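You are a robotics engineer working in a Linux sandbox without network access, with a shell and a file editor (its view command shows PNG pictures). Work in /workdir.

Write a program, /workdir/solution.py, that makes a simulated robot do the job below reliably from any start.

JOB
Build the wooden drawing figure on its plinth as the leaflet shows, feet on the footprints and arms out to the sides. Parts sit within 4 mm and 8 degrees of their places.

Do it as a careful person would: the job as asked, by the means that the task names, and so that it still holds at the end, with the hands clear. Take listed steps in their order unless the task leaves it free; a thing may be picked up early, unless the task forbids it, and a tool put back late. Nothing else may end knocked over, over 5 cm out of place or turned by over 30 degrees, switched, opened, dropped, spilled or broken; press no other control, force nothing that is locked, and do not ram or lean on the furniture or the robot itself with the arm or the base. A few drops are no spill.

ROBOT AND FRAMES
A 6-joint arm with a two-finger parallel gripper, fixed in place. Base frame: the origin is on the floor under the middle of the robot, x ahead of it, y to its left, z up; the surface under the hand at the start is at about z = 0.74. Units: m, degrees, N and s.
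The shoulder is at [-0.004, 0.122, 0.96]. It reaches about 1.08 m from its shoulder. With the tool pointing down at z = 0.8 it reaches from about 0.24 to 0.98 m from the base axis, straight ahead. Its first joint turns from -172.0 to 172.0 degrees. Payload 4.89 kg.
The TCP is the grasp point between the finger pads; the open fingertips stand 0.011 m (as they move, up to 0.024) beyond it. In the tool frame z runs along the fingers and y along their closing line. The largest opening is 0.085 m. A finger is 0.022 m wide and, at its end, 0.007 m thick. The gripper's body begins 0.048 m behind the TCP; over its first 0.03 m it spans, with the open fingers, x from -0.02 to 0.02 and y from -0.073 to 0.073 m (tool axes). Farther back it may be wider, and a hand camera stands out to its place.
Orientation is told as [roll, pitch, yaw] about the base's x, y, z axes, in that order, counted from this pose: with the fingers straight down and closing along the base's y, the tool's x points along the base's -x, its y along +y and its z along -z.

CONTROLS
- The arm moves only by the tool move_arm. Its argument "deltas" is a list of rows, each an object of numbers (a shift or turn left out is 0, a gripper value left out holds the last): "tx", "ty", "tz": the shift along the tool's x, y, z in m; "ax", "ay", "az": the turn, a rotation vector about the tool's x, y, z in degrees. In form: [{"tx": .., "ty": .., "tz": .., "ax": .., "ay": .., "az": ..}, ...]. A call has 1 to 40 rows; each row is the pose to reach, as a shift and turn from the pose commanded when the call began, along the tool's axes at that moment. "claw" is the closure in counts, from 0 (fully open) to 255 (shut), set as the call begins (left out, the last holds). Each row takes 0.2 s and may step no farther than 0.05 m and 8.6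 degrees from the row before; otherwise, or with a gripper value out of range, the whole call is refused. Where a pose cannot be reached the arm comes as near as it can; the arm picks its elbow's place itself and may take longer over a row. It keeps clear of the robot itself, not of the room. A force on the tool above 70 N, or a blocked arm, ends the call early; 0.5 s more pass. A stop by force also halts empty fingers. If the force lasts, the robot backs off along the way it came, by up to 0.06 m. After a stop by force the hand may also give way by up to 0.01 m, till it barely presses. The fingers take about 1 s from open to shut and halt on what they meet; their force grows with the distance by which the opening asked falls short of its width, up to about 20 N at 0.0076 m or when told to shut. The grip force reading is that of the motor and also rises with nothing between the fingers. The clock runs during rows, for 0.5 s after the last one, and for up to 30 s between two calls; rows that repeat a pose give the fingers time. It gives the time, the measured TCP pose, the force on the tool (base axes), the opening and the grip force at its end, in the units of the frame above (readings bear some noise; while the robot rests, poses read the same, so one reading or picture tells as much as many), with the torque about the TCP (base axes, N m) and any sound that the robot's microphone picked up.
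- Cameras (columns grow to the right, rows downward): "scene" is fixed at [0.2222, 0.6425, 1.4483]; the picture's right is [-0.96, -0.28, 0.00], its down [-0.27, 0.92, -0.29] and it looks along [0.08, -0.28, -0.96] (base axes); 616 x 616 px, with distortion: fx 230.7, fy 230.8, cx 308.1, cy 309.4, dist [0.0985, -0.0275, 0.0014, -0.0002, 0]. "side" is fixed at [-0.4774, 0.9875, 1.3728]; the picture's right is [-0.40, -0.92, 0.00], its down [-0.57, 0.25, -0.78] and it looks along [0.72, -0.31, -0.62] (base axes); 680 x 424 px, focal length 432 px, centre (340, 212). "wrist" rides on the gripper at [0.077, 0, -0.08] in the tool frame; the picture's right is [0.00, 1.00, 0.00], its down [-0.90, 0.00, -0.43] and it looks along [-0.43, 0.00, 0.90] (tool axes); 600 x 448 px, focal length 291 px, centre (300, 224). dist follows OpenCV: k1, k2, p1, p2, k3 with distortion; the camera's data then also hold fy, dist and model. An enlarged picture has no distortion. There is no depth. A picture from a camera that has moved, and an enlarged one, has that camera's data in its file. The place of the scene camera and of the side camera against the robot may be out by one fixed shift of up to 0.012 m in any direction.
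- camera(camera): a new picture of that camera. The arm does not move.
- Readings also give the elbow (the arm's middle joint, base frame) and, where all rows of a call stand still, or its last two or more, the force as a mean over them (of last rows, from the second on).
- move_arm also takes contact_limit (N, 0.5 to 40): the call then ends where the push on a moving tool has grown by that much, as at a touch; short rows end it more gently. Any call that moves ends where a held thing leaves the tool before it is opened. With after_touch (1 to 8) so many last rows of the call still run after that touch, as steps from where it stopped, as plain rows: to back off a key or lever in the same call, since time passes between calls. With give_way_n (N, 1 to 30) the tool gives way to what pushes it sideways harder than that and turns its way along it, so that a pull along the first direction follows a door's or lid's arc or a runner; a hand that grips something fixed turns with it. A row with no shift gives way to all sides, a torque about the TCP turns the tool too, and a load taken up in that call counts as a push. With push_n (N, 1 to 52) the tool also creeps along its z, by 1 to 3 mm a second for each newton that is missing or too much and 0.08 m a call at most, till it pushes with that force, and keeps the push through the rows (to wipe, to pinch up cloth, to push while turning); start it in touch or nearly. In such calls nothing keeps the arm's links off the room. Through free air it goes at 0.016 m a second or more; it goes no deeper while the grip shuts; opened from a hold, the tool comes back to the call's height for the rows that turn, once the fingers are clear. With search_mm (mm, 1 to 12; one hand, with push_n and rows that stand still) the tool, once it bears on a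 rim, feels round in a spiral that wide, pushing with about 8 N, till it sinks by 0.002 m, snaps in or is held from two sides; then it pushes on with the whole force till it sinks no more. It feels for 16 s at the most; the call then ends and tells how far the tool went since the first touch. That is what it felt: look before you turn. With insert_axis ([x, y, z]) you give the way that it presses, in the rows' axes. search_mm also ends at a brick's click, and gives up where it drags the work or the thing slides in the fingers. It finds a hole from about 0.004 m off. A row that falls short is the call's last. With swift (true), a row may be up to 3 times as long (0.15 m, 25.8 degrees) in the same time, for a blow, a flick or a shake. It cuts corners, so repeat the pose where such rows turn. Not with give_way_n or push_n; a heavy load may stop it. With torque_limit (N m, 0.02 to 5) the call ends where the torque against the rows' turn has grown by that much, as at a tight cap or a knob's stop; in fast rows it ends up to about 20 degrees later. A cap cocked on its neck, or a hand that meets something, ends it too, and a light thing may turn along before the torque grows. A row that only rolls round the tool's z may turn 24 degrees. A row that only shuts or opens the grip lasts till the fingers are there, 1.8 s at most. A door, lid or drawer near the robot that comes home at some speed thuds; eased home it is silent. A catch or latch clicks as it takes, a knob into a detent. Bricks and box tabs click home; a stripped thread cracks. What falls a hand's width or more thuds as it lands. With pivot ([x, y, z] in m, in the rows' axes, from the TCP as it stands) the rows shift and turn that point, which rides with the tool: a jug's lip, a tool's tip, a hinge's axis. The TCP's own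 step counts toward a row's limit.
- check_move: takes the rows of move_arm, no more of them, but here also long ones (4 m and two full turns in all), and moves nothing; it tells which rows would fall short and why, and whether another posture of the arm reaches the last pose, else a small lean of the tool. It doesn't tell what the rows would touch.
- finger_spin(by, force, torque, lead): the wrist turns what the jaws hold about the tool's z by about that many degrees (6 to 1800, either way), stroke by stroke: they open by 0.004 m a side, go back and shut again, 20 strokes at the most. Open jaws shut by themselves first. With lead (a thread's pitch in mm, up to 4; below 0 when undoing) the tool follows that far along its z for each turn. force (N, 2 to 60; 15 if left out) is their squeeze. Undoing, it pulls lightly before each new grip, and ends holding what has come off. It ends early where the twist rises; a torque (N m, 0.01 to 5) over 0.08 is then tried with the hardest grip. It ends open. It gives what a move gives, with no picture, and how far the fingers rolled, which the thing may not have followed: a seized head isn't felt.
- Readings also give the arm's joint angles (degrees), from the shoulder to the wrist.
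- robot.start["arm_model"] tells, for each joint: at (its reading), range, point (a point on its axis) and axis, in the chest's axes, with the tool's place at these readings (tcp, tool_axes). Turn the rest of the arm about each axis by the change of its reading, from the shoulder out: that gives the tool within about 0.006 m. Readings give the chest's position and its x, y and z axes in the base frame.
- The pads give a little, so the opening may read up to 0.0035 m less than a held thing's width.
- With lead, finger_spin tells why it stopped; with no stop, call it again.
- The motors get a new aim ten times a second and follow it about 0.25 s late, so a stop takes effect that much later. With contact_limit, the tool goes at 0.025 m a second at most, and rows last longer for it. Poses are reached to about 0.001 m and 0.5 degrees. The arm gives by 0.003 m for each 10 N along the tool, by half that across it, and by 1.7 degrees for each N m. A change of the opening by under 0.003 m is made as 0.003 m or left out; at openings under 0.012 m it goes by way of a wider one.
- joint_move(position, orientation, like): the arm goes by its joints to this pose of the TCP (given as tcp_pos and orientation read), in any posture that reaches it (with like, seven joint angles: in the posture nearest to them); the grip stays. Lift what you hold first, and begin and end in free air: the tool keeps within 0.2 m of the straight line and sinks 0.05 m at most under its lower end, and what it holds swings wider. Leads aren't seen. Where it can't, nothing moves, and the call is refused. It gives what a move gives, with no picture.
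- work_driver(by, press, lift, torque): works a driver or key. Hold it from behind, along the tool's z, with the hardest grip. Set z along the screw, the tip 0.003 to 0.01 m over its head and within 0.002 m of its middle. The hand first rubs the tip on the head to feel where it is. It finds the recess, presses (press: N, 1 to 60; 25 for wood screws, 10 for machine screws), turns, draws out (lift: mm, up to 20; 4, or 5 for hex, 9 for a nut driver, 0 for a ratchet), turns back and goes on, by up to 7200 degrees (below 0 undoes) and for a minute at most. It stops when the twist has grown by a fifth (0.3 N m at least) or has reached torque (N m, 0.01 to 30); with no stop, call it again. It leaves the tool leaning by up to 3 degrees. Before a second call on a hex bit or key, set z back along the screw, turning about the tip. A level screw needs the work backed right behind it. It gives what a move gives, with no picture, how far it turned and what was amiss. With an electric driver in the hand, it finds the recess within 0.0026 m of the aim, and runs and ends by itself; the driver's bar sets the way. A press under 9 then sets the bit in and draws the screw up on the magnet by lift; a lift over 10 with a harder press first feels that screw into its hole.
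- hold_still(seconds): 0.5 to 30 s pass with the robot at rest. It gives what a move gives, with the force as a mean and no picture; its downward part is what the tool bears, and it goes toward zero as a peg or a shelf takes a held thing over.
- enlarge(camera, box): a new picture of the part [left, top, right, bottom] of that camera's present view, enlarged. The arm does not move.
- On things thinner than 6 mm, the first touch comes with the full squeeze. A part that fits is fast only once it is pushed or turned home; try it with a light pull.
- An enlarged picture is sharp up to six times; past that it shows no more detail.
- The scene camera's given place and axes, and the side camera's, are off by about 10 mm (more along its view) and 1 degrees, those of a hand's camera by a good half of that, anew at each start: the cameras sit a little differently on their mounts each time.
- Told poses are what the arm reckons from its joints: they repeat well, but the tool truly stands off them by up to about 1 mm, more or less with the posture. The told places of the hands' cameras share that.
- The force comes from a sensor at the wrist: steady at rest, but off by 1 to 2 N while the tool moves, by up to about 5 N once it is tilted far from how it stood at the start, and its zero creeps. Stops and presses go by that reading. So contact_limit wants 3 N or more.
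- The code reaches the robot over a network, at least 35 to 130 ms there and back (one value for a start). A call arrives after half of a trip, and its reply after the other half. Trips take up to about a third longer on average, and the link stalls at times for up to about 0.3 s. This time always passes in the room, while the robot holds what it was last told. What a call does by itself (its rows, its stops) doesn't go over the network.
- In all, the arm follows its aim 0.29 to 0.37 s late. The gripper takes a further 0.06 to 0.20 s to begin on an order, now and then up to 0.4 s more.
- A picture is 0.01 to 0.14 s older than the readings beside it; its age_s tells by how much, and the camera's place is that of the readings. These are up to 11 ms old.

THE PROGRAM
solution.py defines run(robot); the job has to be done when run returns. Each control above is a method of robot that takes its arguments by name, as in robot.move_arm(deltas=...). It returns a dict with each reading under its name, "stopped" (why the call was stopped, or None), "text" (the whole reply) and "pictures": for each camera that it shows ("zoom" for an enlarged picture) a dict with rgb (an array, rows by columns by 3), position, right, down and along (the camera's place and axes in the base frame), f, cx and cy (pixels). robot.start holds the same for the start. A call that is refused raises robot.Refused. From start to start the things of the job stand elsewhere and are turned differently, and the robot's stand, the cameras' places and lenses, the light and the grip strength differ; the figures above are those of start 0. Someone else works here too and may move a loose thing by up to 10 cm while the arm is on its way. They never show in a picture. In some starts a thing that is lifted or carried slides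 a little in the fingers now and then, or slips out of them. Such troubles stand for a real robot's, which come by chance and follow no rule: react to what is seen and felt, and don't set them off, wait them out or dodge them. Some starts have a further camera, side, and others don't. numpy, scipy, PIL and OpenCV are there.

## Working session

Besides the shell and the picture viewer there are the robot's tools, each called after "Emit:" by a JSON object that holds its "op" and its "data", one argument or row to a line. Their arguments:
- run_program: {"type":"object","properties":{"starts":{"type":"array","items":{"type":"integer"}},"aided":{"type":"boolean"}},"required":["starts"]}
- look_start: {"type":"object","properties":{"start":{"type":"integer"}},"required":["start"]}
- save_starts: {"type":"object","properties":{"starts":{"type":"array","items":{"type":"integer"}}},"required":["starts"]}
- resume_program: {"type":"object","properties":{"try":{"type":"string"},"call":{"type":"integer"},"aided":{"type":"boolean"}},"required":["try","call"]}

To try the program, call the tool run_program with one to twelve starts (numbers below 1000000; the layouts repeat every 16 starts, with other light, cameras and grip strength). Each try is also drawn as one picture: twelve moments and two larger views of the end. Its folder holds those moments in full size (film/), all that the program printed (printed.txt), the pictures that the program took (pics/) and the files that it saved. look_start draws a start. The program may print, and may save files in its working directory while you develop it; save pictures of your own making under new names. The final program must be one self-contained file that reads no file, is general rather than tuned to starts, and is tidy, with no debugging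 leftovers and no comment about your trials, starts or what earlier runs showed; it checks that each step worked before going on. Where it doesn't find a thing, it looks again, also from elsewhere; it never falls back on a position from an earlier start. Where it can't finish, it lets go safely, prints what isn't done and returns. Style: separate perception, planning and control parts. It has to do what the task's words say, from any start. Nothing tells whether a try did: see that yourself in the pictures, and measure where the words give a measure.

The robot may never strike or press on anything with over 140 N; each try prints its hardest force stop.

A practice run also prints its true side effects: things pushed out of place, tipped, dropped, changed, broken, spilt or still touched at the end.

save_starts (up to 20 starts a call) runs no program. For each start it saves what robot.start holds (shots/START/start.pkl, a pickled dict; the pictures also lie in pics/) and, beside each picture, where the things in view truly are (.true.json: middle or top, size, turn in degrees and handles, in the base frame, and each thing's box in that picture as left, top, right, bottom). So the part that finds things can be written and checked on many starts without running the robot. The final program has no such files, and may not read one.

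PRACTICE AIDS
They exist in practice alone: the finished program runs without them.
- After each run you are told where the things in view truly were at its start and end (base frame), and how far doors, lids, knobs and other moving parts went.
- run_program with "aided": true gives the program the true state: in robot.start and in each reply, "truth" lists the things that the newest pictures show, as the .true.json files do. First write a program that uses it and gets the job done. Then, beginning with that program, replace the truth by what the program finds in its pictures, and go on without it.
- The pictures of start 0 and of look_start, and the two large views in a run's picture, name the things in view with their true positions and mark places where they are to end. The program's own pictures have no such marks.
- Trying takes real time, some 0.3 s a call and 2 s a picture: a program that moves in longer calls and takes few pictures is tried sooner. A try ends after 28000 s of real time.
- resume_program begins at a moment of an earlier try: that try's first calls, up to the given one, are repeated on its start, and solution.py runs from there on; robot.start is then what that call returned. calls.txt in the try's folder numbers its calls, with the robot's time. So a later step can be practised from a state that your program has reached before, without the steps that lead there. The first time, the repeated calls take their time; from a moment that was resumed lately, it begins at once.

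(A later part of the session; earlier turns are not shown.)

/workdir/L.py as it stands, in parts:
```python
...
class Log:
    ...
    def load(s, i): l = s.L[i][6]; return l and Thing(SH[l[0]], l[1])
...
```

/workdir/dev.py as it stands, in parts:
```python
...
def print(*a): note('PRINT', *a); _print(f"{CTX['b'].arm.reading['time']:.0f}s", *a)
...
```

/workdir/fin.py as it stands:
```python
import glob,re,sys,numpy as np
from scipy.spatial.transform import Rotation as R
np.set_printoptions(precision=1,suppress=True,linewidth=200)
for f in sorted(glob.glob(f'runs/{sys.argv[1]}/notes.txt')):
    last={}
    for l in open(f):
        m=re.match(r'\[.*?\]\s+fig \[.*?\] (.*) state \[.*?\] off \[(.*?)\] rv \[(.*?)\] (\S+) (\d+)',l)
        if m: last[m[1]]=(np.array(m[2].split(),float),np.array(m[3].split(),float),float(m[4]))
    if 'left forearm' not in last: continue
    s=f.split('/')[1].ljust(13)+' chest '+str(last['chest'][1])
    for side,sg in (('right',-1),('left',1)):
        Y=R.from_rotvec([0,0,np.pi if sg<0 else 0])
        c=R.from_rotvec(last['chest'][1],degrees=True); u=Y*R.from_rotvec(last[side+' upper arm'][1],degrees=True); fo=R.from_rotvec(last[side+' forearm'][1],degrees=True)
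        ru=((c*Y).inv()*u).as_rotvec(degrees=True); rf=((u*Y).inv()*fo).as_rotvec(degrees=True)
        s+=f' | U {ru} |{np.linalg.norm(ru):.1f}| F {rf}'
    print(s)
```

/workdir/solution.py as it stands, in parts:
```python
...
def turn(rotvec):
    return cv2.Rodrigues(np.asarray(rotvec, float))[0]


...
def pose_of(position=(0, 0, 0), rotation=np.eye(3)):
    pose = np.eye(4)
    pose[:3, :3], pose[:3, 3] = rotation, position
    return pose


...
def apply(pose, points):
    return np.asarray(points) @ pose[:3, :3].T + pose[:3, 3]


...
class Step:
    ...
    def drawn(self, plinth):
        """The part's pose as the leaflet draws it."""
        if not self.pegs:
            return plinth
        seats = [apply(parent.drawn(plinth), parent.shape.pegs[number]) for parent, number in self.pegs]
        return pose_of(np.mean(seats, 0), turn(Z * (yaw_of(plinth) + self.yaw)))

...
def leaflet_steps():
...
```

View /workdir/view.png

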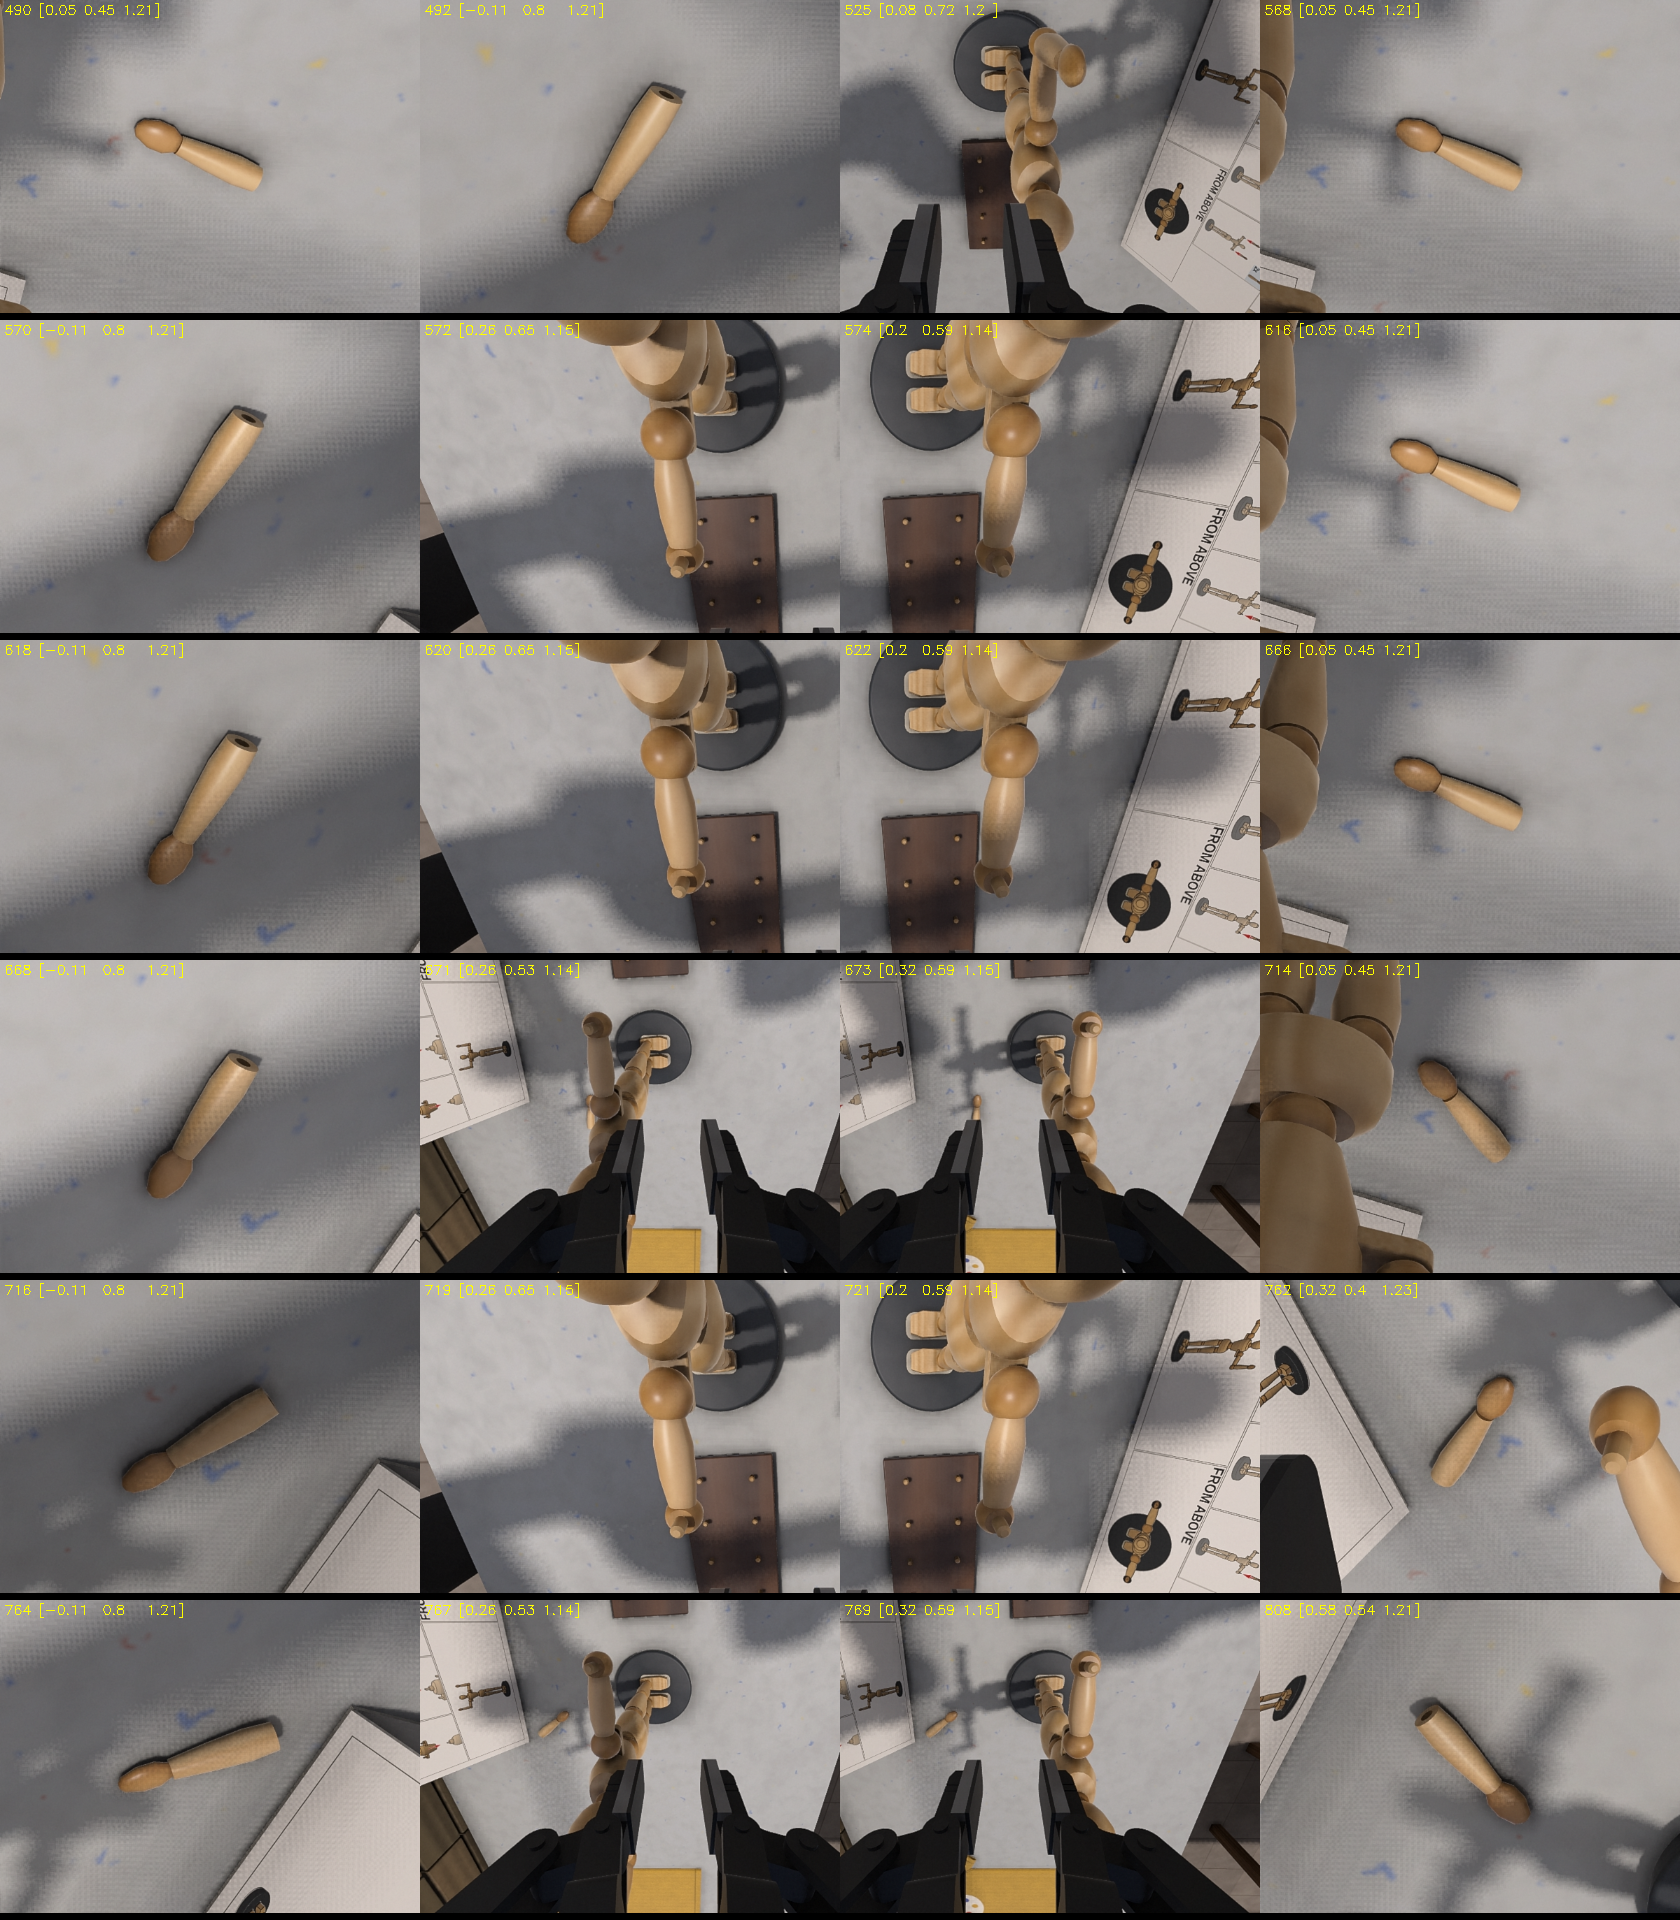

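```bash
cd /workdir && cat src/f_grasps.py; sed -n 1,140p src/g_arm.py
```

```text
# ======================================================================================
# Planning, part 2: grasps, and moves from one pose of a part to another
# ======================================================================================

@dataclass
class Grip:
    """Where pads can pinch a part (mm): round a point, along an axis or, without one, any way across z."""
    point: tuple
    width: float
    axis: np.ndarray = None
    depth: float = 4.0  # how far the fingertips should pass the point
    exact: bool = False  # whether it holds the part truly enough to set it on a peg


GRIPS = {
    FOOT: [Grip((0, -10, 11), 42.1, Y, 8, True), Grip((0, -20, 11), 20.9, X, 8), Grip((0, 0, 18), 14.9),
           Grip((0, -20, 6.8), 13.6, Z, 6), Grip((0, -10, 13), 42.1, Y)],
    SHIN: [Grip((0, 0, 36), 18.3, None, 7, True), Grip((0, 0, 35.1), 70.3, Z, 5), Grip((0, 0, 54.3), 16.8),
           Grip((0, 0, 10), 14.6)],
    THIGH: [Grip((0, 0, 42), 24.0, None, 9, True), Grip((0, 0, 39), 78.1, Z, 5), Grip((0, 0, 60.6), 20.8),
            Grip((0, 0, 12), 18.9)],
    PELVIS: [Grip((0, 0, 12.5), 32.6, Y, 8, True), Grip((0, 0, 12.5), 54.0, X, 8), Grip((0, 0, 36.5), 22.8),
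             Grip((0, 0, 27), 53.9, Z, 5)],
    CHEST: [Grip((0, 0, 46.2), 33.2, Y, 18, True), Grip((0, 0, 24), 44.0, X), Grip((0, 0, 62.5), 14.7),
            Grip((0, 0, 38.8), 77.7, Z, 5), Grip((-37, 0, 34), 15.7, Y), Grip((37, 0, 34), 15.7, Y)],
    HEAD: [Grip((0, 0, 22), 29.3, None, 8, True), Grip((0, 0, 20), 40.0, Z, 5)],
    UPPER_ARM: [Grip((25, 0, 8.8), 16.1, Y, 6.3, True), Grip((24.8, 0, 8.3), 69.2, X, 5.5),
                Grip((25, 0, 8.8), 16.1, Z, 5), Grip((0, 0, 8.8), 19.5, Y, 5), Grip((51, 0, 7.8), 16.8, Y, 5)],
    FOREARM: [Grip((0, 0, 56.5), 9.0, Y, 8, True), Grip((0, 0, 13), 15.8, None, 7, True),
              Grip((0, 0, 24), 15.2, None, 5), Grip((0, 0, 35.1), 70.3, Z, 4), Grip((0, 0, 57), 15.9, X, 2.5)],
}
SHALLOW_PADS = ((5, 0), (4.5, 4), (4.5, -4), (3.2, 6), (3.2, -6), (3.2, 8), (3.2, -8))  # depth and sideways shift, mm
LEANS = np.outer([0, 10, 20, 30, 38, 45, 52, 58, 64, 70], (1, -1)).ravel()[1:] * DEG
LEAN_COST = 1 / (40 * DEG)
STAND_OFF = 0.05
LIFT = 0.03
FLOOR_GAP = 2.2 * MM  # under the fingertips


@dataclass(eq=False)
class Grasp:
    tool: np.ndarray  # in the part's frame
    width: float  # 0 for a push with shut fingers
    cost: float
    cramped: bool = False  # whether it is for a part that is hemmed in

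    @property
    def opening(self):
        return self.width and min(self.width + (0.006 if self.cramped else 0.013), WIDEST)

    @property
    def margin(self):
        return 1.2 * MM if self.cramped else Space.TIGHT

    def bottom(self, tool):
        """The height of the hand's lowest point, shut on the part or opened."""
        return min(hand_bottom(tool, opening) for opening in (self.width, self.opening))


@dataclass
class Move:
    thing: Thing
    grasp: Grasp
    goal: np.ndarray
    cost: float
    step: Step = None  # the step that the move does; without one it sets the part down on the table


def backed_off(tool, distance=STAND_OFF):
    return tool @ pose_of((0, 0, -distance))


def closing_lines(grip, down):
    """The grip's closing lines that lie about level, in the part's frame."""
    if grip.axis is not None:
        return [grip.axis, -grip.axis] if abs(grip.axis @ down) < 0.65 else []
    if abs(down[2]) > 0.95:
        return [heading(angle) for angle in np.arange(0, 360, 15) * DEG]
    return [unit(np.cross(Z, down)), unit(np.cross(down, Z))]


def fits_hand(shape, grasp):
    """Whether the pads meet the part at the grip, and nothing else of the hand meets it."""
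    local = apply(inverse(grasp.tool), shape.skin(1.5 * MM))
    between = (np.abs(local[:, 0]) < 0.012) & (local[:, 2] < fingertips(grasp.width) + MM)
    return (np.abs(local[between, 1]).max() < grasp.width / 2 + 1.0 * MM
            and box_clearance(local, finger_boxes(grasp.width)[1:]) > 2 * MM)


def grasps_of(thing, exact):
    """For each way to come at a thing, the grasps that differ in where the pads meet it and how wide they open."""
    down = -thing.pose[2, :3]
    for rank, grip in enumerate(GRIPS[thing.shape]):
        width = grip.width * MM
        pads = [(grip.depth, 0)] + [(min(grip.depth, depth), aside) for depth, aside in SHALLOW_PADS]
        leans = LEANS[:7] if exact else LEANS[:13] if thing.upright else LEANS
        for y, lean in itertools.product(closing_lines(grip, down) if grip.exact or not exact else (), leans):
            z = turn(y * lean) @ unit(down - (down @ y) * y)
            frame = pose_of(np.array(grip.point) * MM, np.c_[np.cross(y, z), y, z])
            cost = abs(lean) / (20 * DEG) + 1.3 * min(rank, 2)
            yield [Grasp(frame @ pose_of((aside * MM, 0, depth * MM - fingertips(width))), width,
                         cost + 0.1 * abs(aside) + 0.5 * (depth < grip.depth) + 1.5 * cramped, cramped)
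                   for cramped in (False, True) for depth, aside in pads]


def pushes_of(thing, way, floor):
    """Places for the shut fingers behind a thing, to push it along a level way."""
    side, points = np.cross(Z, way), apply(thing.pose, thing.shape.skin(4 * MM)) - thing.middle
    behind = thing.middle + way * (np.min(points[np.abs(points @ side) < 0.016] @ way) - 0.017)
    leans = [(0, 0), *itertools.product((15, 30, 42, 54), range(0, 360, 30))]
    for (lean, bearing), roll, aside in itertools.product(leans, range(0, 360, 45), (0, 4, -4)):
        rotation = turn(heading(bearing * DEG) * lean * DEG) @ turn(Z * roll * DEG) @ TOOL_DOWN
        tool = pose_of(behind + aside * MM * side - fingertips(0) * rotation[:, 2], rotation)
        tool = shifted(tool, Z * (floor + FLOOR_GAP - hand_bottom(tool, 0)))
        yield Grasp(inverse(thing.pose) @ tool, 0.0, lean / 20 + 0.2 * abs(aside), True)


def working_cost(space, tool, grasp):
    """How awkward it is to come to this tool pose along the fingers and to leave it upward; inf if impossible."""
    poses = (tool, backed_off(tool), shifted(tool, Z * LIFT), backed_off(tool, STAND_OFF / 2))
    if not all(space.kinematics.reaches(pose) for pose in poses):
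        return np.inf
    cost = angle_between(tool[:3, 2], -Z) * LEAN_COST
    for pose in poses:
        least = space.clearance(pose, grasp.opening)
        if least < grasp.margin:
            return np.inf
        cost += 0.4 * max(1 - least / 0.012, 0)
    joints = space.kinematics.solve(poses[1])
    return cost + 2 * max(1 - joints[2] / (35 * DEG), 0) + 2 * max(abs(joints[5]) / (150 * DEG) - 1, 0)


def open_from_above(space, spot):
    """Whether the hand can come down over a place on the table, upright or leaning away from the robot."""
    outward = turn(Z * outward_bearing(space.kinematics, spot))
    rotations = (outward @ turn(Y * -lean * DEG) @ turn(Z * roll * DEG) @ TOOL_DOWN
                 for lean in (0, 20) for roll in (0, 90, -90))
    return any(space.clearance(pose_of(spot + Z * 0.06, rotation), 0.03) > Space.TIGHT for rotation in rotations)


def picks_of(space, thing, exact, bias=lambda grasp: 0.0):
    """The grasps that the arm can take the thing with, and their costs, the cheapest first."""
    picks, floor = [], space.floor_under(thing)
    for grasps in grasps_of(thing, exact):
        if not space.kinematics.reaches(thing.pose @ grasps[0].tool):
            continue
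        options = [(grasp.cost + bias(grasp), grasp) for grasp in grasps
                   if hand_bottom(thing.pose @ grasp.tool, grasp.width) > floor + FLOOR_GAP]
        for cost, grasp in sorted(options, key=lambda option: option[0]):
            cost += working_cost(space, thing.pose @ grasp.tool, grasp) if cost < np.inf else 0
            if cost < np.inf and fits_hand(thing.shape, grasp):
                picks.append((cost, grasp))
                break
    return sorted(picks, key=lambda pick: pick[0])[:120]


def fall_height(table, goal, grasp):
    """How far over its goal a part has to be let go for the fingertips to stay off the table."""
    return max(table + FLOOR_GAP - grasp.bottom(goal @ grasp.tool), 0)


def landing_cost(thing, rotation, grasp):
    """How risky it is to let a part go on the table with this rotation: only a squat one may fall a little."""
    goal = Thing(thing.shape, stood(thing.shape, rotation, (0, 0, 0)))
    if (goal.pose @ grasp.tool)[2, 2] > -0.3:
        return np.inf
    fall = fall_height(0, goal.pose, grasp)
    return fall / (2.5 * MM) * (1 + fall / (10 * MM)) if fall <= (10 * MM if goal.middle[2] < 0.02 else 0) else np.inf


def settled(thing, table):
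    """A part as it comes to rest on the table when it is left to itself: in the nearest way that it can."""
    shape, up = thing.shape, thing.pose[2, :3]
    nearest = max((pose[2, :3] for rest in shape.rests for pose in alike(shape, rest)), key=lambda other: other @ up)
    return Thing(shape, stood(shape, thing.pose[:3, :3] @ swing(nearest, up), np.array((*thing.middle[:2], table))))


def best_move(space, thing, picks, goals, extra=lambda tool: 0.0):
    """The cheapest way to take the thing to one of the goals in one grasp, or None."""
    options = [(cost + extra(tool), angle_between(tool[:3, 2], -Z) * LEAN_COST, grasp, goal)
               for cost, grasp in picks for goal in goals for tool in [goal @ grasp.tool]]
    best = Move(thing, None, None, np.inf)
    for cost, least, grasp, goal in sorted(options, key=lambda option: option[0] + option[1])[:1000]:
        if cost + least >= best.cost - 0.02:
            break
        goal = shifted(goal, Z * fall_height(space.table, goal, grasp))
        cost += working_cost(space, goal @ grasp.tool, grasp)
        if cost < best.cost:
            best = Move(thing, grasp, goal, cost)
    return best if best.grasp else None


def share_in_sight(tool, points, screens):
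    """The share of the points that the wrist camera sees past things that ride with the tool."""
    local = apply(inverse(tool), points)
    ahead = apply(inverse(CAMERA_ON_TOOL), local)
    seen = np.all(np.abs(ahead[:, :2]) < ahead[:, 2:] * (0.95, 0.7), 1)
    for screen in screens:
        eye, targets = (apply(inverse(screen.pose), some) for some in (CAMERA_ON_TOOL[:3, 3], local))
        for piece in screen.shape.pieces:
            seen &= ~piece.hides(eye, targets, MM)
    return seen.mean()


def viewpoints(space, hover, points, opening, load=None):
    """Tool poses round a hovering one from which the camera sees the points from two sides."""
    screens, chosen = [Thing(hand_shape(round(opening, 3)), np.eye(4))] + [load] * bool(load), []
    points = points[::len(points) // 60 + 1]
    for side in (1, -1):
        poses = [hover @ pose_of((x, side * y, z)) for z in (0, -0.02, -0.045, -0.075) for x, y in
                 ((-0.045, 0.04), (-0.02, 0.045), (0, 0.045), (-0.06, 0.015), (-0.07, 0.05), (0, 0.065), (0, 0.025),
                  (0.02, 0.03), (0, 0))]
        poses.sort(key=lambda pose: -min(share_in_sight(pose, points, screens), 0.8))
        chosen += itertools.islice((pose for pose in poses if space.clearance(pose, opening, load) > 0.01
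                                    and all(gap(pose, other)[0] > 0.03 for other in chosen)), 1)
    return chosen if len(chosen) > 1 else chosen + [hover]


def looking_at(point, distance, bearing, lean=0.0):
    """The tool pose whose camera looks at a point, along a bearing, with the fingers leaning that way."""
    rotation = turn(Z * bearing) @ turn(Y * -lean) @ TOOL_DOWN
    camera = pose_of(rotation=rotation) @ CAMERA_ON_TOOL
    return pose_of(np.asarray(point) - distance * camera[:3, 2] - camera[:3, 3], rotation)


def outward_bearing(kinematics, point):
    """The bearing of the camera's view of a point when the wrist is not rolled."""
    return np.arctan2(*(point - kinematics.base)[1::-1]) - 12 * DEG


def calibration_poses(kinematics, point):
    """Near views of a low point with the wrist rolled and leaning in different ways, the fingers above all parts."""
    outward = outward_bearing(kinematics, point)
    sights = ((0.24, 130, 0), (0.24, 40, 0), (0.35, 0, 25), (0.24, -40, 0), (0.24, -130, 0))
    return [looking_at(point, distance, outward + turned * DEG, lean * DEG) for distance, turned, lean in sights]


def ring_round(kinematics, point, height, count):
    """Tool poses at a height over the point that look at it from all sides."""
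    poses, outward = [], outward_bearing(kinematics, point)
    for turned, lean in zip(np.linspace(-150, 150, count) * DEG, itertools.cycle((3 * DEG, 13 * DEG))):
        pose = looking_at(point, (height + 0.08) / np.cos(25 * DEG + lean), outward + turned, lean)
        poses.append(kinematics.nearest_reached(pose_of((*pose[:2, 3], point[2] + height), pose[:3, :3])))
    return [pose for pose in poses if pose is not None]


# ======================================================================================
# Control, part 1: the arm, the fingers and the wrist camera
# ======================================================================================

class Arm:
    def __init__(self, robot):
        self.robot, self.reading = robot, robot.start
        self.lens = robot.start["pictures"]["wrist"]
        self.mount, self.white = np.eye(4), (0.0, 0.0, 0.0)
        self.aim = self.pose
        self.load = None  # the held thing, in the tool frame
        self.grasp = None

    @property
    def pose(self):
        rotation = Rotation.from_euler("xyz", self.reading["orientation"], degrees=True).as_matrix()
        return pose_of(self.reading["tcp_pos"], rotation @ TOOL_DOWN)

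    @property
    def opening(self):
        return max(self.reading["opening"], 0.0)

    @property
    def held(self):
        return self.load and Thing(self.load.shape, self.pose @ self.load.pose)

    @property
    def force(self):
        return np.array(self.reading.get("mean force", self.reading["contact_force"]))

    def send(self, poses, rest, **options):
        """One call through the poses; tells whether it ran to its end."""
        back, rows = inverse(self.aim), []
        for pose in poses:
            step = back @ pose
            values = np.r_[step[:3, 3], turn_vector(step[:3, :3]) / DEG]
            rows.append(dict(zip(("tx", "ty", "tz", "ax", "ay", "az"), map(float, values))))
        try:
            self.reading = self.robot.move_arm(deltas=rows + rows[-1:] * rest, **options)
        except self.robot.Refused as refusal:
            self.aim = self.pose
            raise Trouble(f"a move was refused: {refusal}")
        self.reckon(poses[-1])
        if self.load and (self.opening < 0.003 or "left the tool" in (self.reading["stopped"] or "")):
            name = self.load.shape.name
            self.release(self.grasp)
            raise Trouble(f"the {name} slipped out of the fingers")
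        return not self.reading["stopped"] and gap(self.pose, poses[-1])[0] < 0.012

    def reckon(self, asked):
        """Keeps track of the commanded pose. The arm follows it in coarse steps, so readings correct it only slowly."""
        distance, angle = gap(asked, self.pose)
        if self.reading["stopped"] or distance > 0.012:
            self.aim = self.pose
        elif np.linalg.norm(self.force) > 3:
            self.aim = asked
        else:
            error = inverse(asked) @ self.pose
            self.aim = asked @ pose_of(error[:3, 3] * max(0.15, 1 - 1.0 * MM / (distance + 1e-9)),
                                       turn(turn_vector(error[:3, :3]) * max(0.08, 1 - 0.5 * DEG / (angle + 1e-9))))

    def follow(self, way, rooms, rest=2, **options):
        """Runs along a finely drawn way, more slowly with a part in the fingers and where there is little room."""
        poses, last, stride = [], self.aim, 0.024 if self.load else 0.042
        paces = np.clip(ndimage.minimum_filter1d(rooms, 13) / 0.035, 0.25, 1)  # the arm lags, and so cuts corners
        for pose, following, pace in zip(way, way[1:], paces):
            distance, angle = gap(last, following)
            if distance > min(0.02 + 0.01 * len(poses), stride, 0.042 * pace) or angle > 7.6 * DEG * pace:
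                poses.append(pose)
                last = pose
        poses.append(way[-1])
        while poses:
            some = list(itertools.takewhile(lambda pose: gap(self.aim, pose)[1] < 165 * DEG, poses[:36]))
            poses = poses[len(some):]
            if not self.send(some, 0 if poses else rest, **options):
                if self.reading["stopped"]:
                    raise Trouble(f"the arm was stopped on its way ({self.reading['stopped']})")
                raise NoWay("the arm fell short")

    def slide(self, goal, stride=0.02, rest=2, **options):
        """A straight move; tells whether it ran to its end."""
        start = self.aim
        distance, angle = gap(start, goal)
        count = int(np.clip(max(distance / stride, angle / (5 * DEG)), 0, 35)) + 1
        spin = turn_vector(goal[:3, :3] @ start[:3, :3].T)
        return self.send([pose_of(start[:3, 3] + share * (goal - start)[:3, 3], turn(share * spin) @ start[:3, :3])
                          for share in np.arange(1, count + 1) / count], rest, **options)

    @staticmethod
    def claw_for(opening):
        return int(np.clip(round((0.0853 - opening) / 0.000334), 0, 255))

    def set_fingers(self, opening):
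        self.send([self.aim], 2, claw=self.claw_for(opening))

    def grip(self, thing, grasp):
        """Shuts the fingers on a thing; tells whether they stopped at its width."""
        load = Thing(thing.shape, inverse(self.pose) @ thing.pose)
        self.set_fingers(0)
        if abs(self.opening - grasp.width + 0.0005) < 0.003:
            self.load, self.grasp = load, grasp
        return self.load is not None

    def release(self, grasp):
        self.load = None
        self.set_fingers(grasp.opening)

    def look(self, points=None, margin=1.15):
        """A picture from the wrist, enlarged round the points if there are any."""
        tool = self.pose
        whole = View(self.lens, tool, self.mount)
        pixels = np.clip([(0, 0), whole.size] if points is None else whole.project(points) + 0.5, 0, whole.size)
        low, high = pixels.min(0), pixels.max(0)
        half = np.clip(np.max((high - low + 12) / whole.size) * margin, 0.17, 0.999) * whole.size / 2
        middle = np.clip((low + high) / 2, half + 0.01, whole.size - half - 0.01)
        box = [float(value) for value in np.r_[middle - half, middle + half]]
        screens = [Thing(hand_shape(round(self.opening, 3)), tool)] + [self.held] * bool(self.load)
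        view = View(self.robot.enlarge(camera="wrist", box=box)["pictures"]["zoom"], tool, self.mount, screens)
        view.white = self.white
        return view
```

```bash
cd /workdir && sed -n '1,/^class Planner/p' src/f_plan.py; cat res.py; cat dev.py; cat runs/047_start222/pics/490_zoom.json
```

```text
# ======================================================================================
# Planning, part 3: what is known of the table, and which move comes next
# ======================================================================================

class World:
    def __init__(self, kinematics):
        self.kinematics = kinematics
        self.table = 0.74  # as the task tells it, until it is measured
        self.steps, self.loose, self.leaflet = leaflet_steps(), [], []
        self.fixed, self.spots = np.zeros((2, 0, 3))
        self.top = None  # the corners of the table's top, as far as it has been seen

    @property
    def plinth(self):
        return self.steps[0].thing.pose

    @property
    def figure(self):
        return [step.thing for step in self.steps if step.thing]

    @property
    def open_steps(self):
        return [step for step in self.steps if not step.thing]

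    @property
    def missing(self):
        """The shapes of the parts that are still needed and whose places aren't known."""
        wanted = Counter(step.shape for step in self.open_steps) - Counter(thing.shape for thing in self.loose)
        return list(wanted.elements())

    @property
    def faults(self):
        """What is still wrong with the figure, in words."""
        return [f"{step.name} (turned)" if step.thing else step.name for step in self.steps
                if not step.thing or abs(step.yaw_error(self.plinth)) > 8 * DEG]

    def things(self, *but):
        return [thing for thing in self.figure + self.loose if thing not in but]

    def space(self, *but):
        return Space(self.kinematics, self.table, self.top, self.fixed, self.things(*but))

    def wary_space(self, *but, turn_of=None):
        """The space with a wide berth round the figure and the board; with turn_of, as it will be at that step."""
        earlier = self.steps[:self.steps.index(turn_of)] if turn_of else []
        figure = self.figure + [Thing(step.shape, step.drawn(self.plinth)) for step in earlier if not step.thing]
        loose = [thing for thing in self.loose if all(step.shape is not thing.shape for step in earlier)]
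        skin = np.concatenate([apply(thing.pose, thing.shape.skin(8 * MM)) for thing in figure if thing not in but])
        berth = [skin[skin[:, 2] > self.table + 0.09] + 0.014 * way for way in (X, -X, Y, -Y, Z)]
        board = self.fixed[self.fixed[:, 2] < self.table + BOARD_HEIGHT + MM]
        for thing in but:
            board = board[np.linalg.norm((board - thing.middle)[:, :2], axis=1) > 0.04]
        return Space(self.kinematics, self.table, self.top, np.concatenate([self.fixed, board + Z * 0.01, *berth]),
                     [thing for thing in figure + loose if thing not in but])

    def take_out(self, step):
        """Counts the step, and all that rests on it, as not done."""
        for other in [step, *self.borne_by(step)]:
            other.thing = None

    def borne_by(self, step):
        """The parts in place that rest on this step's part, directly or not, in the order of the leaflet."""
        borne = []
        for other in self.steps:
            if other.thing and any(parent is step or parent in borne for parent in other.parents):
                borne.append(other)
        return borne

    def linked(self, step):
        """The parts in place that lean together with this step's part."""
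        chest = next(other for other in self.steps if other.shape is CHEST)
        upper = [chest, *self.borne_by(chest)]
        return upper if step in upper else [step]


class Planner:


# ---------------- resume harness (not part of the final program) ----------------
RUN, IDX = '031_start154', 242
SH = {s.name: s for s in (FOOT, SHIN, THIGH, PELVIS, CHEST, HEAD, UPPER_ARM, FOREARM, PLINTH)}
def _restore(r, b, robot):
    w = b.world; m = _misc; e = _L[IDX]
    w.table, w.fixed, w.spots, w.top = m['table'], m['fixed'], m['spots'], m['top']
    T = [Thing(SH[n], p) for n, p in e[7]]; P = T[0].pose
    for st in w.steps:
        for t in T:
            if t.shape is st.shape and np.linalg.norm(t.pose[:3, 3] - st.drawn(P)[:3, 3]) < .012 and not st.thing: st.thing = t; T.remove(t); break
    w.loose = T; b.arm.mount, b.arm.white = e[3], tuple(e[4])
    w.leaflet = [l for l in [find_leaflet(w.fixed[w.fixed[:, 2] > w.table + .03][::5], w.table)] if l]
_wrap(Builder, '__init__', _restore)
_run3 = run
def run(robot):
    global _L, _misc
    _L, start, _misc = pickle.load(open(f'/workdir/runs/{RUN}/log.pkl', 'rb'))
    s = dict(robot.hold_still(seconds=.5)); s.update(start); s['pictures'] = robot.camera(camera='wrist')['pictures']
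    robot.start = s
    _run3(robot)


# ---------------- development hooks (not part of the final program) ----------------
import pickle, time as _time
np.set_printoptions(precision=2, suppress=True, linewidth=200)
LOG, NOTES, CTX = [], [], {}
def note(*a):
    NOTES.append(f"[{CTX['b'].arm.reading['time']:.0f}|{len(LOG)}] " + ' '.join(str(x) for x in a))
def ps(P): return f'{P[:3,3]*1000} rv {turn_vector(P[:3,:3])/DEG}'
def _wrap(owner, name, after=None, before=None):
    old = owner[name] if isinstance(owner, dict) else getattr(owner, name)
    def new(*a, **k):
        if before: before(*a, **k)
        r = old(*a, **k)
        if after: after(r, *a, **k)
        return r
    if isinstance(owner, dict): owner[name] = new
    else: setattr(owner, name, new)
G = globals()
def _look(v, arm, *a, **k):
    import sys
    f = sys._getframe(2); names = []
    while f and len(names) < 3:
        if not f.f_code.co_name.startswith('<') and f.f_code.co_name != 'new': names.append(f.f_code.co_name)
        f = f.f_back
    v.index = len(LOG); w = CTX['b'].world
    LOG.append(('/'.join(names), dict(jpg=cv2.imencode('.jpg', v.rgb, [1, 97, cv2.IMWRITE_JPEG_SAMPLING_FACTOR, cv2.IMWRITE_JPEG_SAMPLING_FACTOR_444])[1], f=v.focal, cx=v.centre[0]+.5, cy=v.centre[1]+.5), v.tool, v.mount, v.white, arm.opening,
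                arm.load and (arm.load.shape.name, arm.load.pose), [(t.shape.name, t.pose) for t in w.things()]))
_wrap(Arm, 'look', _look)
idx = lambda views: [v.index for v in views]
_wrap(G, 'calibrate', lambda r, *a: note('calib', ps(r[0]), 'plinth', ps(r[1].pose), round(r[1].support, 2)))
_wrap(G, 'identify', lambda r, v, g, o, t: isinstance(g, list) and len(g) > 1 and note('ident', idx(v), g[0].middle[:2], ' '.join(f'{s.name}{"" if t.upright else "~"}:{m:.2f}' for s, (m, t) in sorted(r.items(), key=lambda x: -x[1][0])[:3])))
_wrap(G, 'share_out', lambda r, *a: note('found', [t.shape.name + ('' if t.upright else '~') for t in r]))
_wrap(G, 'still_there', lambda r, v, t, o: r or note('gone', t.shape.name, t.middle))
_wrap(G, 'stray_wood', lambda r, v, *a: r and note('stray', v.index))
def _held(r, view, load):
    pads = pose_of(Z*.015)
    note('  held' if r[1] else '  SLID', view.index, ps(inverse(pads) @ r[0].pose @ inverse(load.pose) @ pads), round(r[0].support, 2), round(r[0].length*1000))
_wrap(G, 'fit_held', _held)
def _fig(r, views, steps, others):
    P = CTX['b'].world.plinth
    for st, b in r.items():
        note('  fig', idx(views), st.name, 'state', b.state[:3]*1000, 'off', ps(inverse(st.drawn(P)) @ st.thing.pose), round(b.support, 2), round(b.length*1000))
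_wrap(G, 'fit_figure', _fig)
def _loc(self, views, thing, doubt=1.):
    b = fit_loose(views, thing, self.world.things(thing), doubt); n = fit_loose(views[-1:], Thing(thing.shape, b.pose), self.world.things(thing), .1)
    note('  locate', idx(views), thing.shape.name, b.state[:3]*1000, b.state[3:]/DEG, round(b.support, 2), round(n.support, 2))
_wrap(Scout, 'locate', before=_loc)
_wrap(Builder, 'carry_out', before=lambda s, m: note('=====', m.step.name if m.step else 'stage ' + m.thing.shape.name, m.thing.middle, 'cost %.2f' % m.cost, 'lean %d -> %d' % tuple(angle_between((p @ m.grasp.tool)[:3, 2], -Z)/DEG for p in (m.thing.pose, m.goal)), 'w', m.grasp.width, 'to', m.goal[:3, 3]))
_wrap(Arm, 'grip', lambda r, a, t, g: note('  grip', r, a.opening, round(g.width, 4), 'F', a.force))
_wrap(Arm, 'release', before=lambda a, g: note('  release F', a.force))
_old_send = Arm.send
def _send(a, *x, **k):
    f0 = a.force
    try:
        r = _old_send(a, *x, **k)
        if k.get('contact_limit') == 9: note('  INSERT err', (a.pose - x[0][-1])[:3, 3]*1000, 'dF tool', a.pose[:3, :3].T @ (a.force - f0))
        if not r and not a.reading['stopped']: note('  SHORT', ps(x[0][-1]), ps(a.pose), a.reading['text'][:300])
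        return r
    finally:
        heard = [l for l in a.reading['text'].split('\n') if 'heard' in l]
        if a.reading['stopped'] or heard: note('  STOP', str(a.reading['stopped'])[:60], heard, round(a.opening, 4), a.pose[:3, 3]*1000, a.force)
Arm.send = _send
_wrap(Scout, 'review', before=lambda s, p: note('REVIEW', p))
_wrap(Scout, 'search', before=lambda s, p: note('search', p))
_print = print
def print(*a): note('PRINT', *a); _print(f"{CTX['b'].arm.reading['time']:.0f}s", *a)
_wrap(Builder, '__init__', lambda r, b, robot: CTX.update(b=b))
_run = run
def run(robot):
    try: _run(robot)
    finally:
        import resource; note('RSS', resource.getrusage(0).ru_maxrss // 1024, 'cpu', round(_time.process_time()))
        open('notes.txt', 'w').write('\n'.join(NOTES)); w = CTX['b'].world
        pickle.dump((LOG, {k: v for k, v in robot.start.items() if k in ('arm_model', 'chest position', 'chest axes')}, dict(fixed=w.fixed, spots=w.spots, top=w.top, table=w.table)), open('log.pkl', 'wb'))
_wrap(Scout, 'rests_otherwise', lambda r, s, v, t: r and note('OTHERWISE', idx(v), t.shape.name, t.pose[2, :3]))
_wrap(Arm, 'follow', before=lambda a, way, rooms, **k: rooms.min() < .008 and note('  TIGHT', (rooms[[0, -1]]*1000).round(), round(rooms.min()*1000, 1), way[int(rooms.argmin())][:3, 3]*1000))
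{"position": [0.0496, 0.4481, 1.2106], "right": [-0.9101, 0.4143, -0.0055], "down": [0.3211, 0.7136, 0.6226], "along": [0.2619, 0.5648, -0.7825], "f": 1709.4, "cx": 137.7, "cy": 137.6, "age_s": 0.118}
```

```bash
cd /workdir && cat > q2.py <<'EOF'
import cv2, numpy as np, json
d='runs/047_start222/pics/'
for n in '492 570 618 668 716 764 812'.split():
    j=json.load(open(d+n+'_zoom.json')); im=cv2.imread(d+n+'_zoom.png').astype(float)
    m=((im[...,2]-im[...,0])/(im.sum(2)+20)>0.13).astype(np.uint8)
    k,l,s,c=cv2.connectedComponentsWithStats(m); i=1+np.argmax(s[1:,4]); y,x=np.nonzero(l==i)
    r=np.outer((x-j['cx'])/j['f'],j['right'])+np.outer((y-j['cy'])/j['f'],j['down'])+j['along']
    p=np.array(j['position'])+r*((0.748-j['position'][2])/r[:,2])[:,None]
    c=p.mean(0); u=np.linalg.svd(p-c,full_matrices=False)[2][0]; t=(p-c)@u
    print(n, np.round((c+u*t.min())[:2]*1000), np.round((c+u*t.max())[:2]*1000), np.round(c[:2]*1000))
EOF
python3 q2.py; grep -n "def hand_bottom" -A14 src/*.py; grep -n "def fingertips" -A8 src/*.py; grep -n "def finger_boxes" -A22 src/*.py
```

```text
492 [156. 869.] [198. 813.] [176. 841.]
570 [173. 868.] [214. 812.] [193. 841.]
618 [167. 852.] [209. 796.] [187. 825.]
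668 [184. 853.] [226. 796.] [204. 826.]
716 [248. 791.] [241. 861.] [244. 828.]
764 [281. 788.] [295. 859.] [288. 827.]
812 [280. 748.] [358. 768.] [319. 758.]
src/b_shapes.py:279:def hand_bottom(tool, opening):
src/b_shapes.py-280-    return np.min(hand_shape(round(opening, 3)).points @ tool[2, :3]) + tool[2, 3]
src/b_shapes.py-281-
src/b_shapes.py-282-
src/b_shapes.py:257:def fingertips(opening):
src/b_shapes.py-258-    """How far the fingertips stand beyond the TCP."""
src/b_shapes.py-259-    return 0.023 - 0.012 * (max(opening - 0.015, 0) / 0.07) ** 2
src/b_shapes.py-260-
src/b_shapes.py-261-
src/b_shapes.py-262-def finger_boxes(opening):
src/b_shapes.py-263-    side, tip = opening / 2, fingertips(opening)
src/b_shapes.py-264-    return np.array([(0.011, side, side + 0.007, tip - 0.038, tip),
src/b_shapes.py-265-                     (0.0135, side + 0.005, side + 0.014, tip - 0.045, tip - 0.014),
src/b_shapes.py:262:def finger_boxes(opening):
src/b_shapes.py-263-    side, tip = opening / 2, fingertips(opening)
src/b_shapes.py-264-    return np.array([(0.011, side, side + 0.007, tip - 0.038, tip),
src/b_shapes.py-265-                     (0.0135, side + 0.005, side + 0.014, tip - 0.045, tip - 0.014),
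src/b_shapes.py-266-                     (0.016, side + 0.003, side + 0.024, -0.048, tip - 0.034),
src/b_shapes.py-267-                     (0.02, side + 0.003, min(side + 0.045, 0.068), -0.048, tip - 0.048),
src/b_shapes.py-268-                     (0.02, -0.001, min(side + 0.055, 0.073), -0.08, -0.048),
src/b_shapes.py-269-                     (0.02, -0.001, min(side + 0.04, 0.07), -0.1, -0.08),
src/b_shapes.py-270-                     (0.032, -0.001, 0.04, -0.11, -0.078)])
src/b_shapes.py-271-
src/b_shapes.py-272-
src/b_shapes.py-273-@functools.lru_cache(maxsize=None)
src/b_shapes.py-274-def hand_shape(opening):
src/b_shapes.py-275-    return Shape("hand", [[(x, side * y, z) for x in (-half, half) for y in (inner, outer) for z in (back, front)]
src/b_shapes.py-276-                          for half, inner, outer, back, front in finger_boxes(opening) / MM for side in (-1, 1)])
src/b_shapes.py-277-
src/b_shapes.py-278-
src/b_shapes.py-279-def hand_bottom(tool, opening):
src/b_shapes.py-280-    return np.min(hand_shape(round(opening, 3)).points @ tool[2, :3]) + tool[2, 3]
src/b_shapes.py-281-
src/b_shapes.py-282-
```

```bash
cd /workdir && cat > q.py <<'EOF'
import numpy as np, solution as S
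# true end middles (mm) from the ten replies: feet, shins, thighs, pelvis, chest, head, upper arms, forearms
Z=[777,777,818,818,882,882,938,993,1042,1002,1002,1036,1036]
T={208:(-45,(130,710),"119 720 140 699 126 727 147 705 147 706 126 727 136 717 136 716 136 717 93 761 180 672 72 782 201 651"),
209:(-90,None,"593 475 593 445 603 475 603 445 602 475 603 445 602 460 602 460 603 460 602 398 604 521 602 368 605 552"),
210:(-45,None,"281 698 260 719 267 726 288 706 267 726 288 706 278 716 278 716 278 716 322 672 235 759 344 651 213 781"),
214:(-45,None,"246 733 225 755 253 741 232 762 233 762 253 740 244 751 244 751 244 751 201 795 287 707 308 686 180 817"),
218:(-45,(201,710),"189 719 210 698 218 705 196 726 217 706 196 726 207 716 207 715 207 716 251 672 164 759 142 781 272 650"),
211:(-45,None,"140 698 119 720 146 705 126 727 126 727 147 705 136 716 136 716 136 716 180 672 93 760 72 781 201 651"),
212:(-45,(272,640),"260 649 281 628 267 656 288 635 266 656 289 635 278 645 278 645 278 645 321 602 235 690 343 580 214 712"),
213:(-45,(272,710),"281 698 260 720 267 727 289 705 289 705 268 727 279 716 279 716 279 716 236 760 322 672 344 651 215 782"),
220:(-45,None,"225 825 246 804 253 811 232 833 253 811 232 832 243 822 243 822 243 822 199 866 287 779 308 757 178 887"),
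222:(-45,(201,640),"189 649 210 628 218 635 197 656 218 635 196 655 208 645 208 645 208 645 164 688 251 601 142 709 273 580")}
steps=S.leaflet_steps()
def mid(st,P):
    p=st.shape.points; return S.apply(st.drawn(P),((p.min(0)+p.max(0))/2)[None])[0]*1000
worst={}
for s,(yaw,xy,txt) in T.items():
    got=np.c_[np.array(txt.split(),float).reshape(-1,2),Z]
    P=S.pose_of((0,0,.74),S.turn(S.Z*yaw*S.DEG)); want=np.array([mid(st,P) for st in steps[1:]])
    off=np.array(xy) if xy else got[:2,:2].mean(0)-want[:2,:2].mean(0)
    want[:,:2]+=off
    for st,w in zip(steps[1:],want):
        e=got[np.argmin(np.linalg.norm(got-w,axis=1))]-w
        worst.setdefault(st.shape.name,[]).append((np.linalg.norm(e),np.linalg.norm(e[:2]),e[2]))
for n,v in worst.items():
    v=np.array(v); print(f'{n:10s} total max {v[:,0].max():.1f} mean {v[:,0].mean():.1f}  level max {v[:,1].max():.1f}  dz {v[:,2].mean():.1f}')
EOF
python3 q.py; cmp solution.py runs/047_start222/solution.py && cmp solution.py runs/046_start208/solution.py && echo "solution.py is the tried file"; python3 fin.py '04[345]*' 2>&1 | tail -16
```

```text
foot       total max 1.3 mean 0.5  level max 1.2  dz 0.3
shin       total max 1.4 mean 0.7  level max 1.3  dz -0.4
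thigh      total max 1.4 mean 0.8  level max 1.4  dz -0.2
pelvis     total max 1.5 mean 0.9  level max 1.5  dz -0.0
chest      total max 1.5 mean 0.9  level max 1.5  dz -0.1
head       total max 1.8 mean 1.3  level max 1.5  dz 1.0
upper arm  total max 3.3 mean 2.7  level max 2.3  dz -2.3
forearm    total max 8.9 mean 8.1  level max 6.3  dz -6.2
solution.py is the tried file
043_start177  chest [ 0.2 -0.1 -0.3] | U [-0.3  6.   1.2] |6.2| F [-0.4 -0.4 -3. ] | U [-0.4  6.6  2.1] |6.9| F [ 0.6 -0.2  0.7]
043_start178  chest [-0.1  0.2  1.9] | U [-2.6  6.5 -3.5] |7.9| F [-1.5 -0.3 -3.7] | U [-0.5  6.4 -0.2] |6.4| F [ 1.1 -0.2  4.3]
043_start179  chest [-0.  -0.  -0.2] | U [-0.5  6.2 -2. ] |6.6| F [-0.1 -0.1  0. ] | U [1.8 7.  1.4] |7.4| F [-0.8 -0.2  1.6]
043_start190  chest [ 0.1 -0.  -0.3] | U [-0.   6.2 -0.8] |6.2| F [ 0.1 -0.2 -2.9] | U [-0.3  6.   1. ] |6.1| F [ 0.4  0.4 -0.6]
043_start198  chest [ 0.1 -0.2 -0.9] | U [-1.3  5.9 -1.5] |6.2| F [-0.9 -0.4 -1.3] | U [-0.3  6.6  1. ] |6.7| F [ 0.7 -0.1  3.9]
044_start180  chest [ 0.1 -0.1 -0.9] | U [-0.4  5.8  1.1] |6.0| F [-0.6 -0.7 -3.5] | U [-0.4  6.4  2.3] |6.8| F [0.6 0.1 0.4]
044_start181  chest [-0.   0.  -0.6] | U [-2.   6.1  2.7] |7.0| F [-2.  -0.5 -5.4] | U [0.7 5.9 0.6] |6.0| F [-0.4  0.5  1. ]
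044_start183  chest [ 0.2 -0.2 -0.6] | U [-2.3  6.4 -2.1] |7.1| F [-1.6  0.1 -1.9] | U [-0.7  6.3  1.2] |6.5| F [1.  0.2 2.6]
044_start202  chest [ 0.1  0.1 -0. ] | U [0.2 6.  1.8] |6.3| F [ 0.2 -0.4 -4.9] | U [ 0.9  6.2 -0.1] |6.2| F [-0.5  0.   3.9]
044_start204  chest [ 0.  -0.3 -0.3] | U [-0.6  6.4 -0.1] |6.4| F [-0.6  0.2 -2.2] | U [-0.6  7.1  0.6] |7.2| F [ 0.9 -0.3  4.6]
045_start184  chest [ 0.2  0.1 -0.5] | U [ 0.3  6.4 -1.5] |6.6| F [ 0.5 -0.2  0. ] | U [0.3 6.  0.9] |6.1| F [-0.2  0.2  0.7]
045_start185  chest [ 0.2 -0.1 -0.6] | U [-0.6  6.5 -1. ] |6.6| F [-0.3  0.   0.7] | U [-0.6  6.   1.9] |6.3| F [0.5 0.7 1.2]
045_start187  chest [ 0.3 -0.3 -1.4] | U [-0.8  5.9 -0.6] |5.9| F [-0.4 -0.4 -1.9] | U [0.3 6.3 2.2] |6.7| F [ 0.6  0.4 -2. ]
045_start189  chest [-0.7 -2.3 -3. ] | U [-3.7  3.8  1.9] |5.6| F [-2.7 -0.9  1.6] | U [2.3 6.9 1.5] |7.5| F [-1.3  0.   5. ]
045_start191  chest [-0.1 -0.2 -0.2] | U [-1.   5.5  0.1] |5.6| F [-0.2 -0.7 -1.6] | U [2.5 5.9 0.9] |6.4| F [-1.8  0.5  4.4]
```

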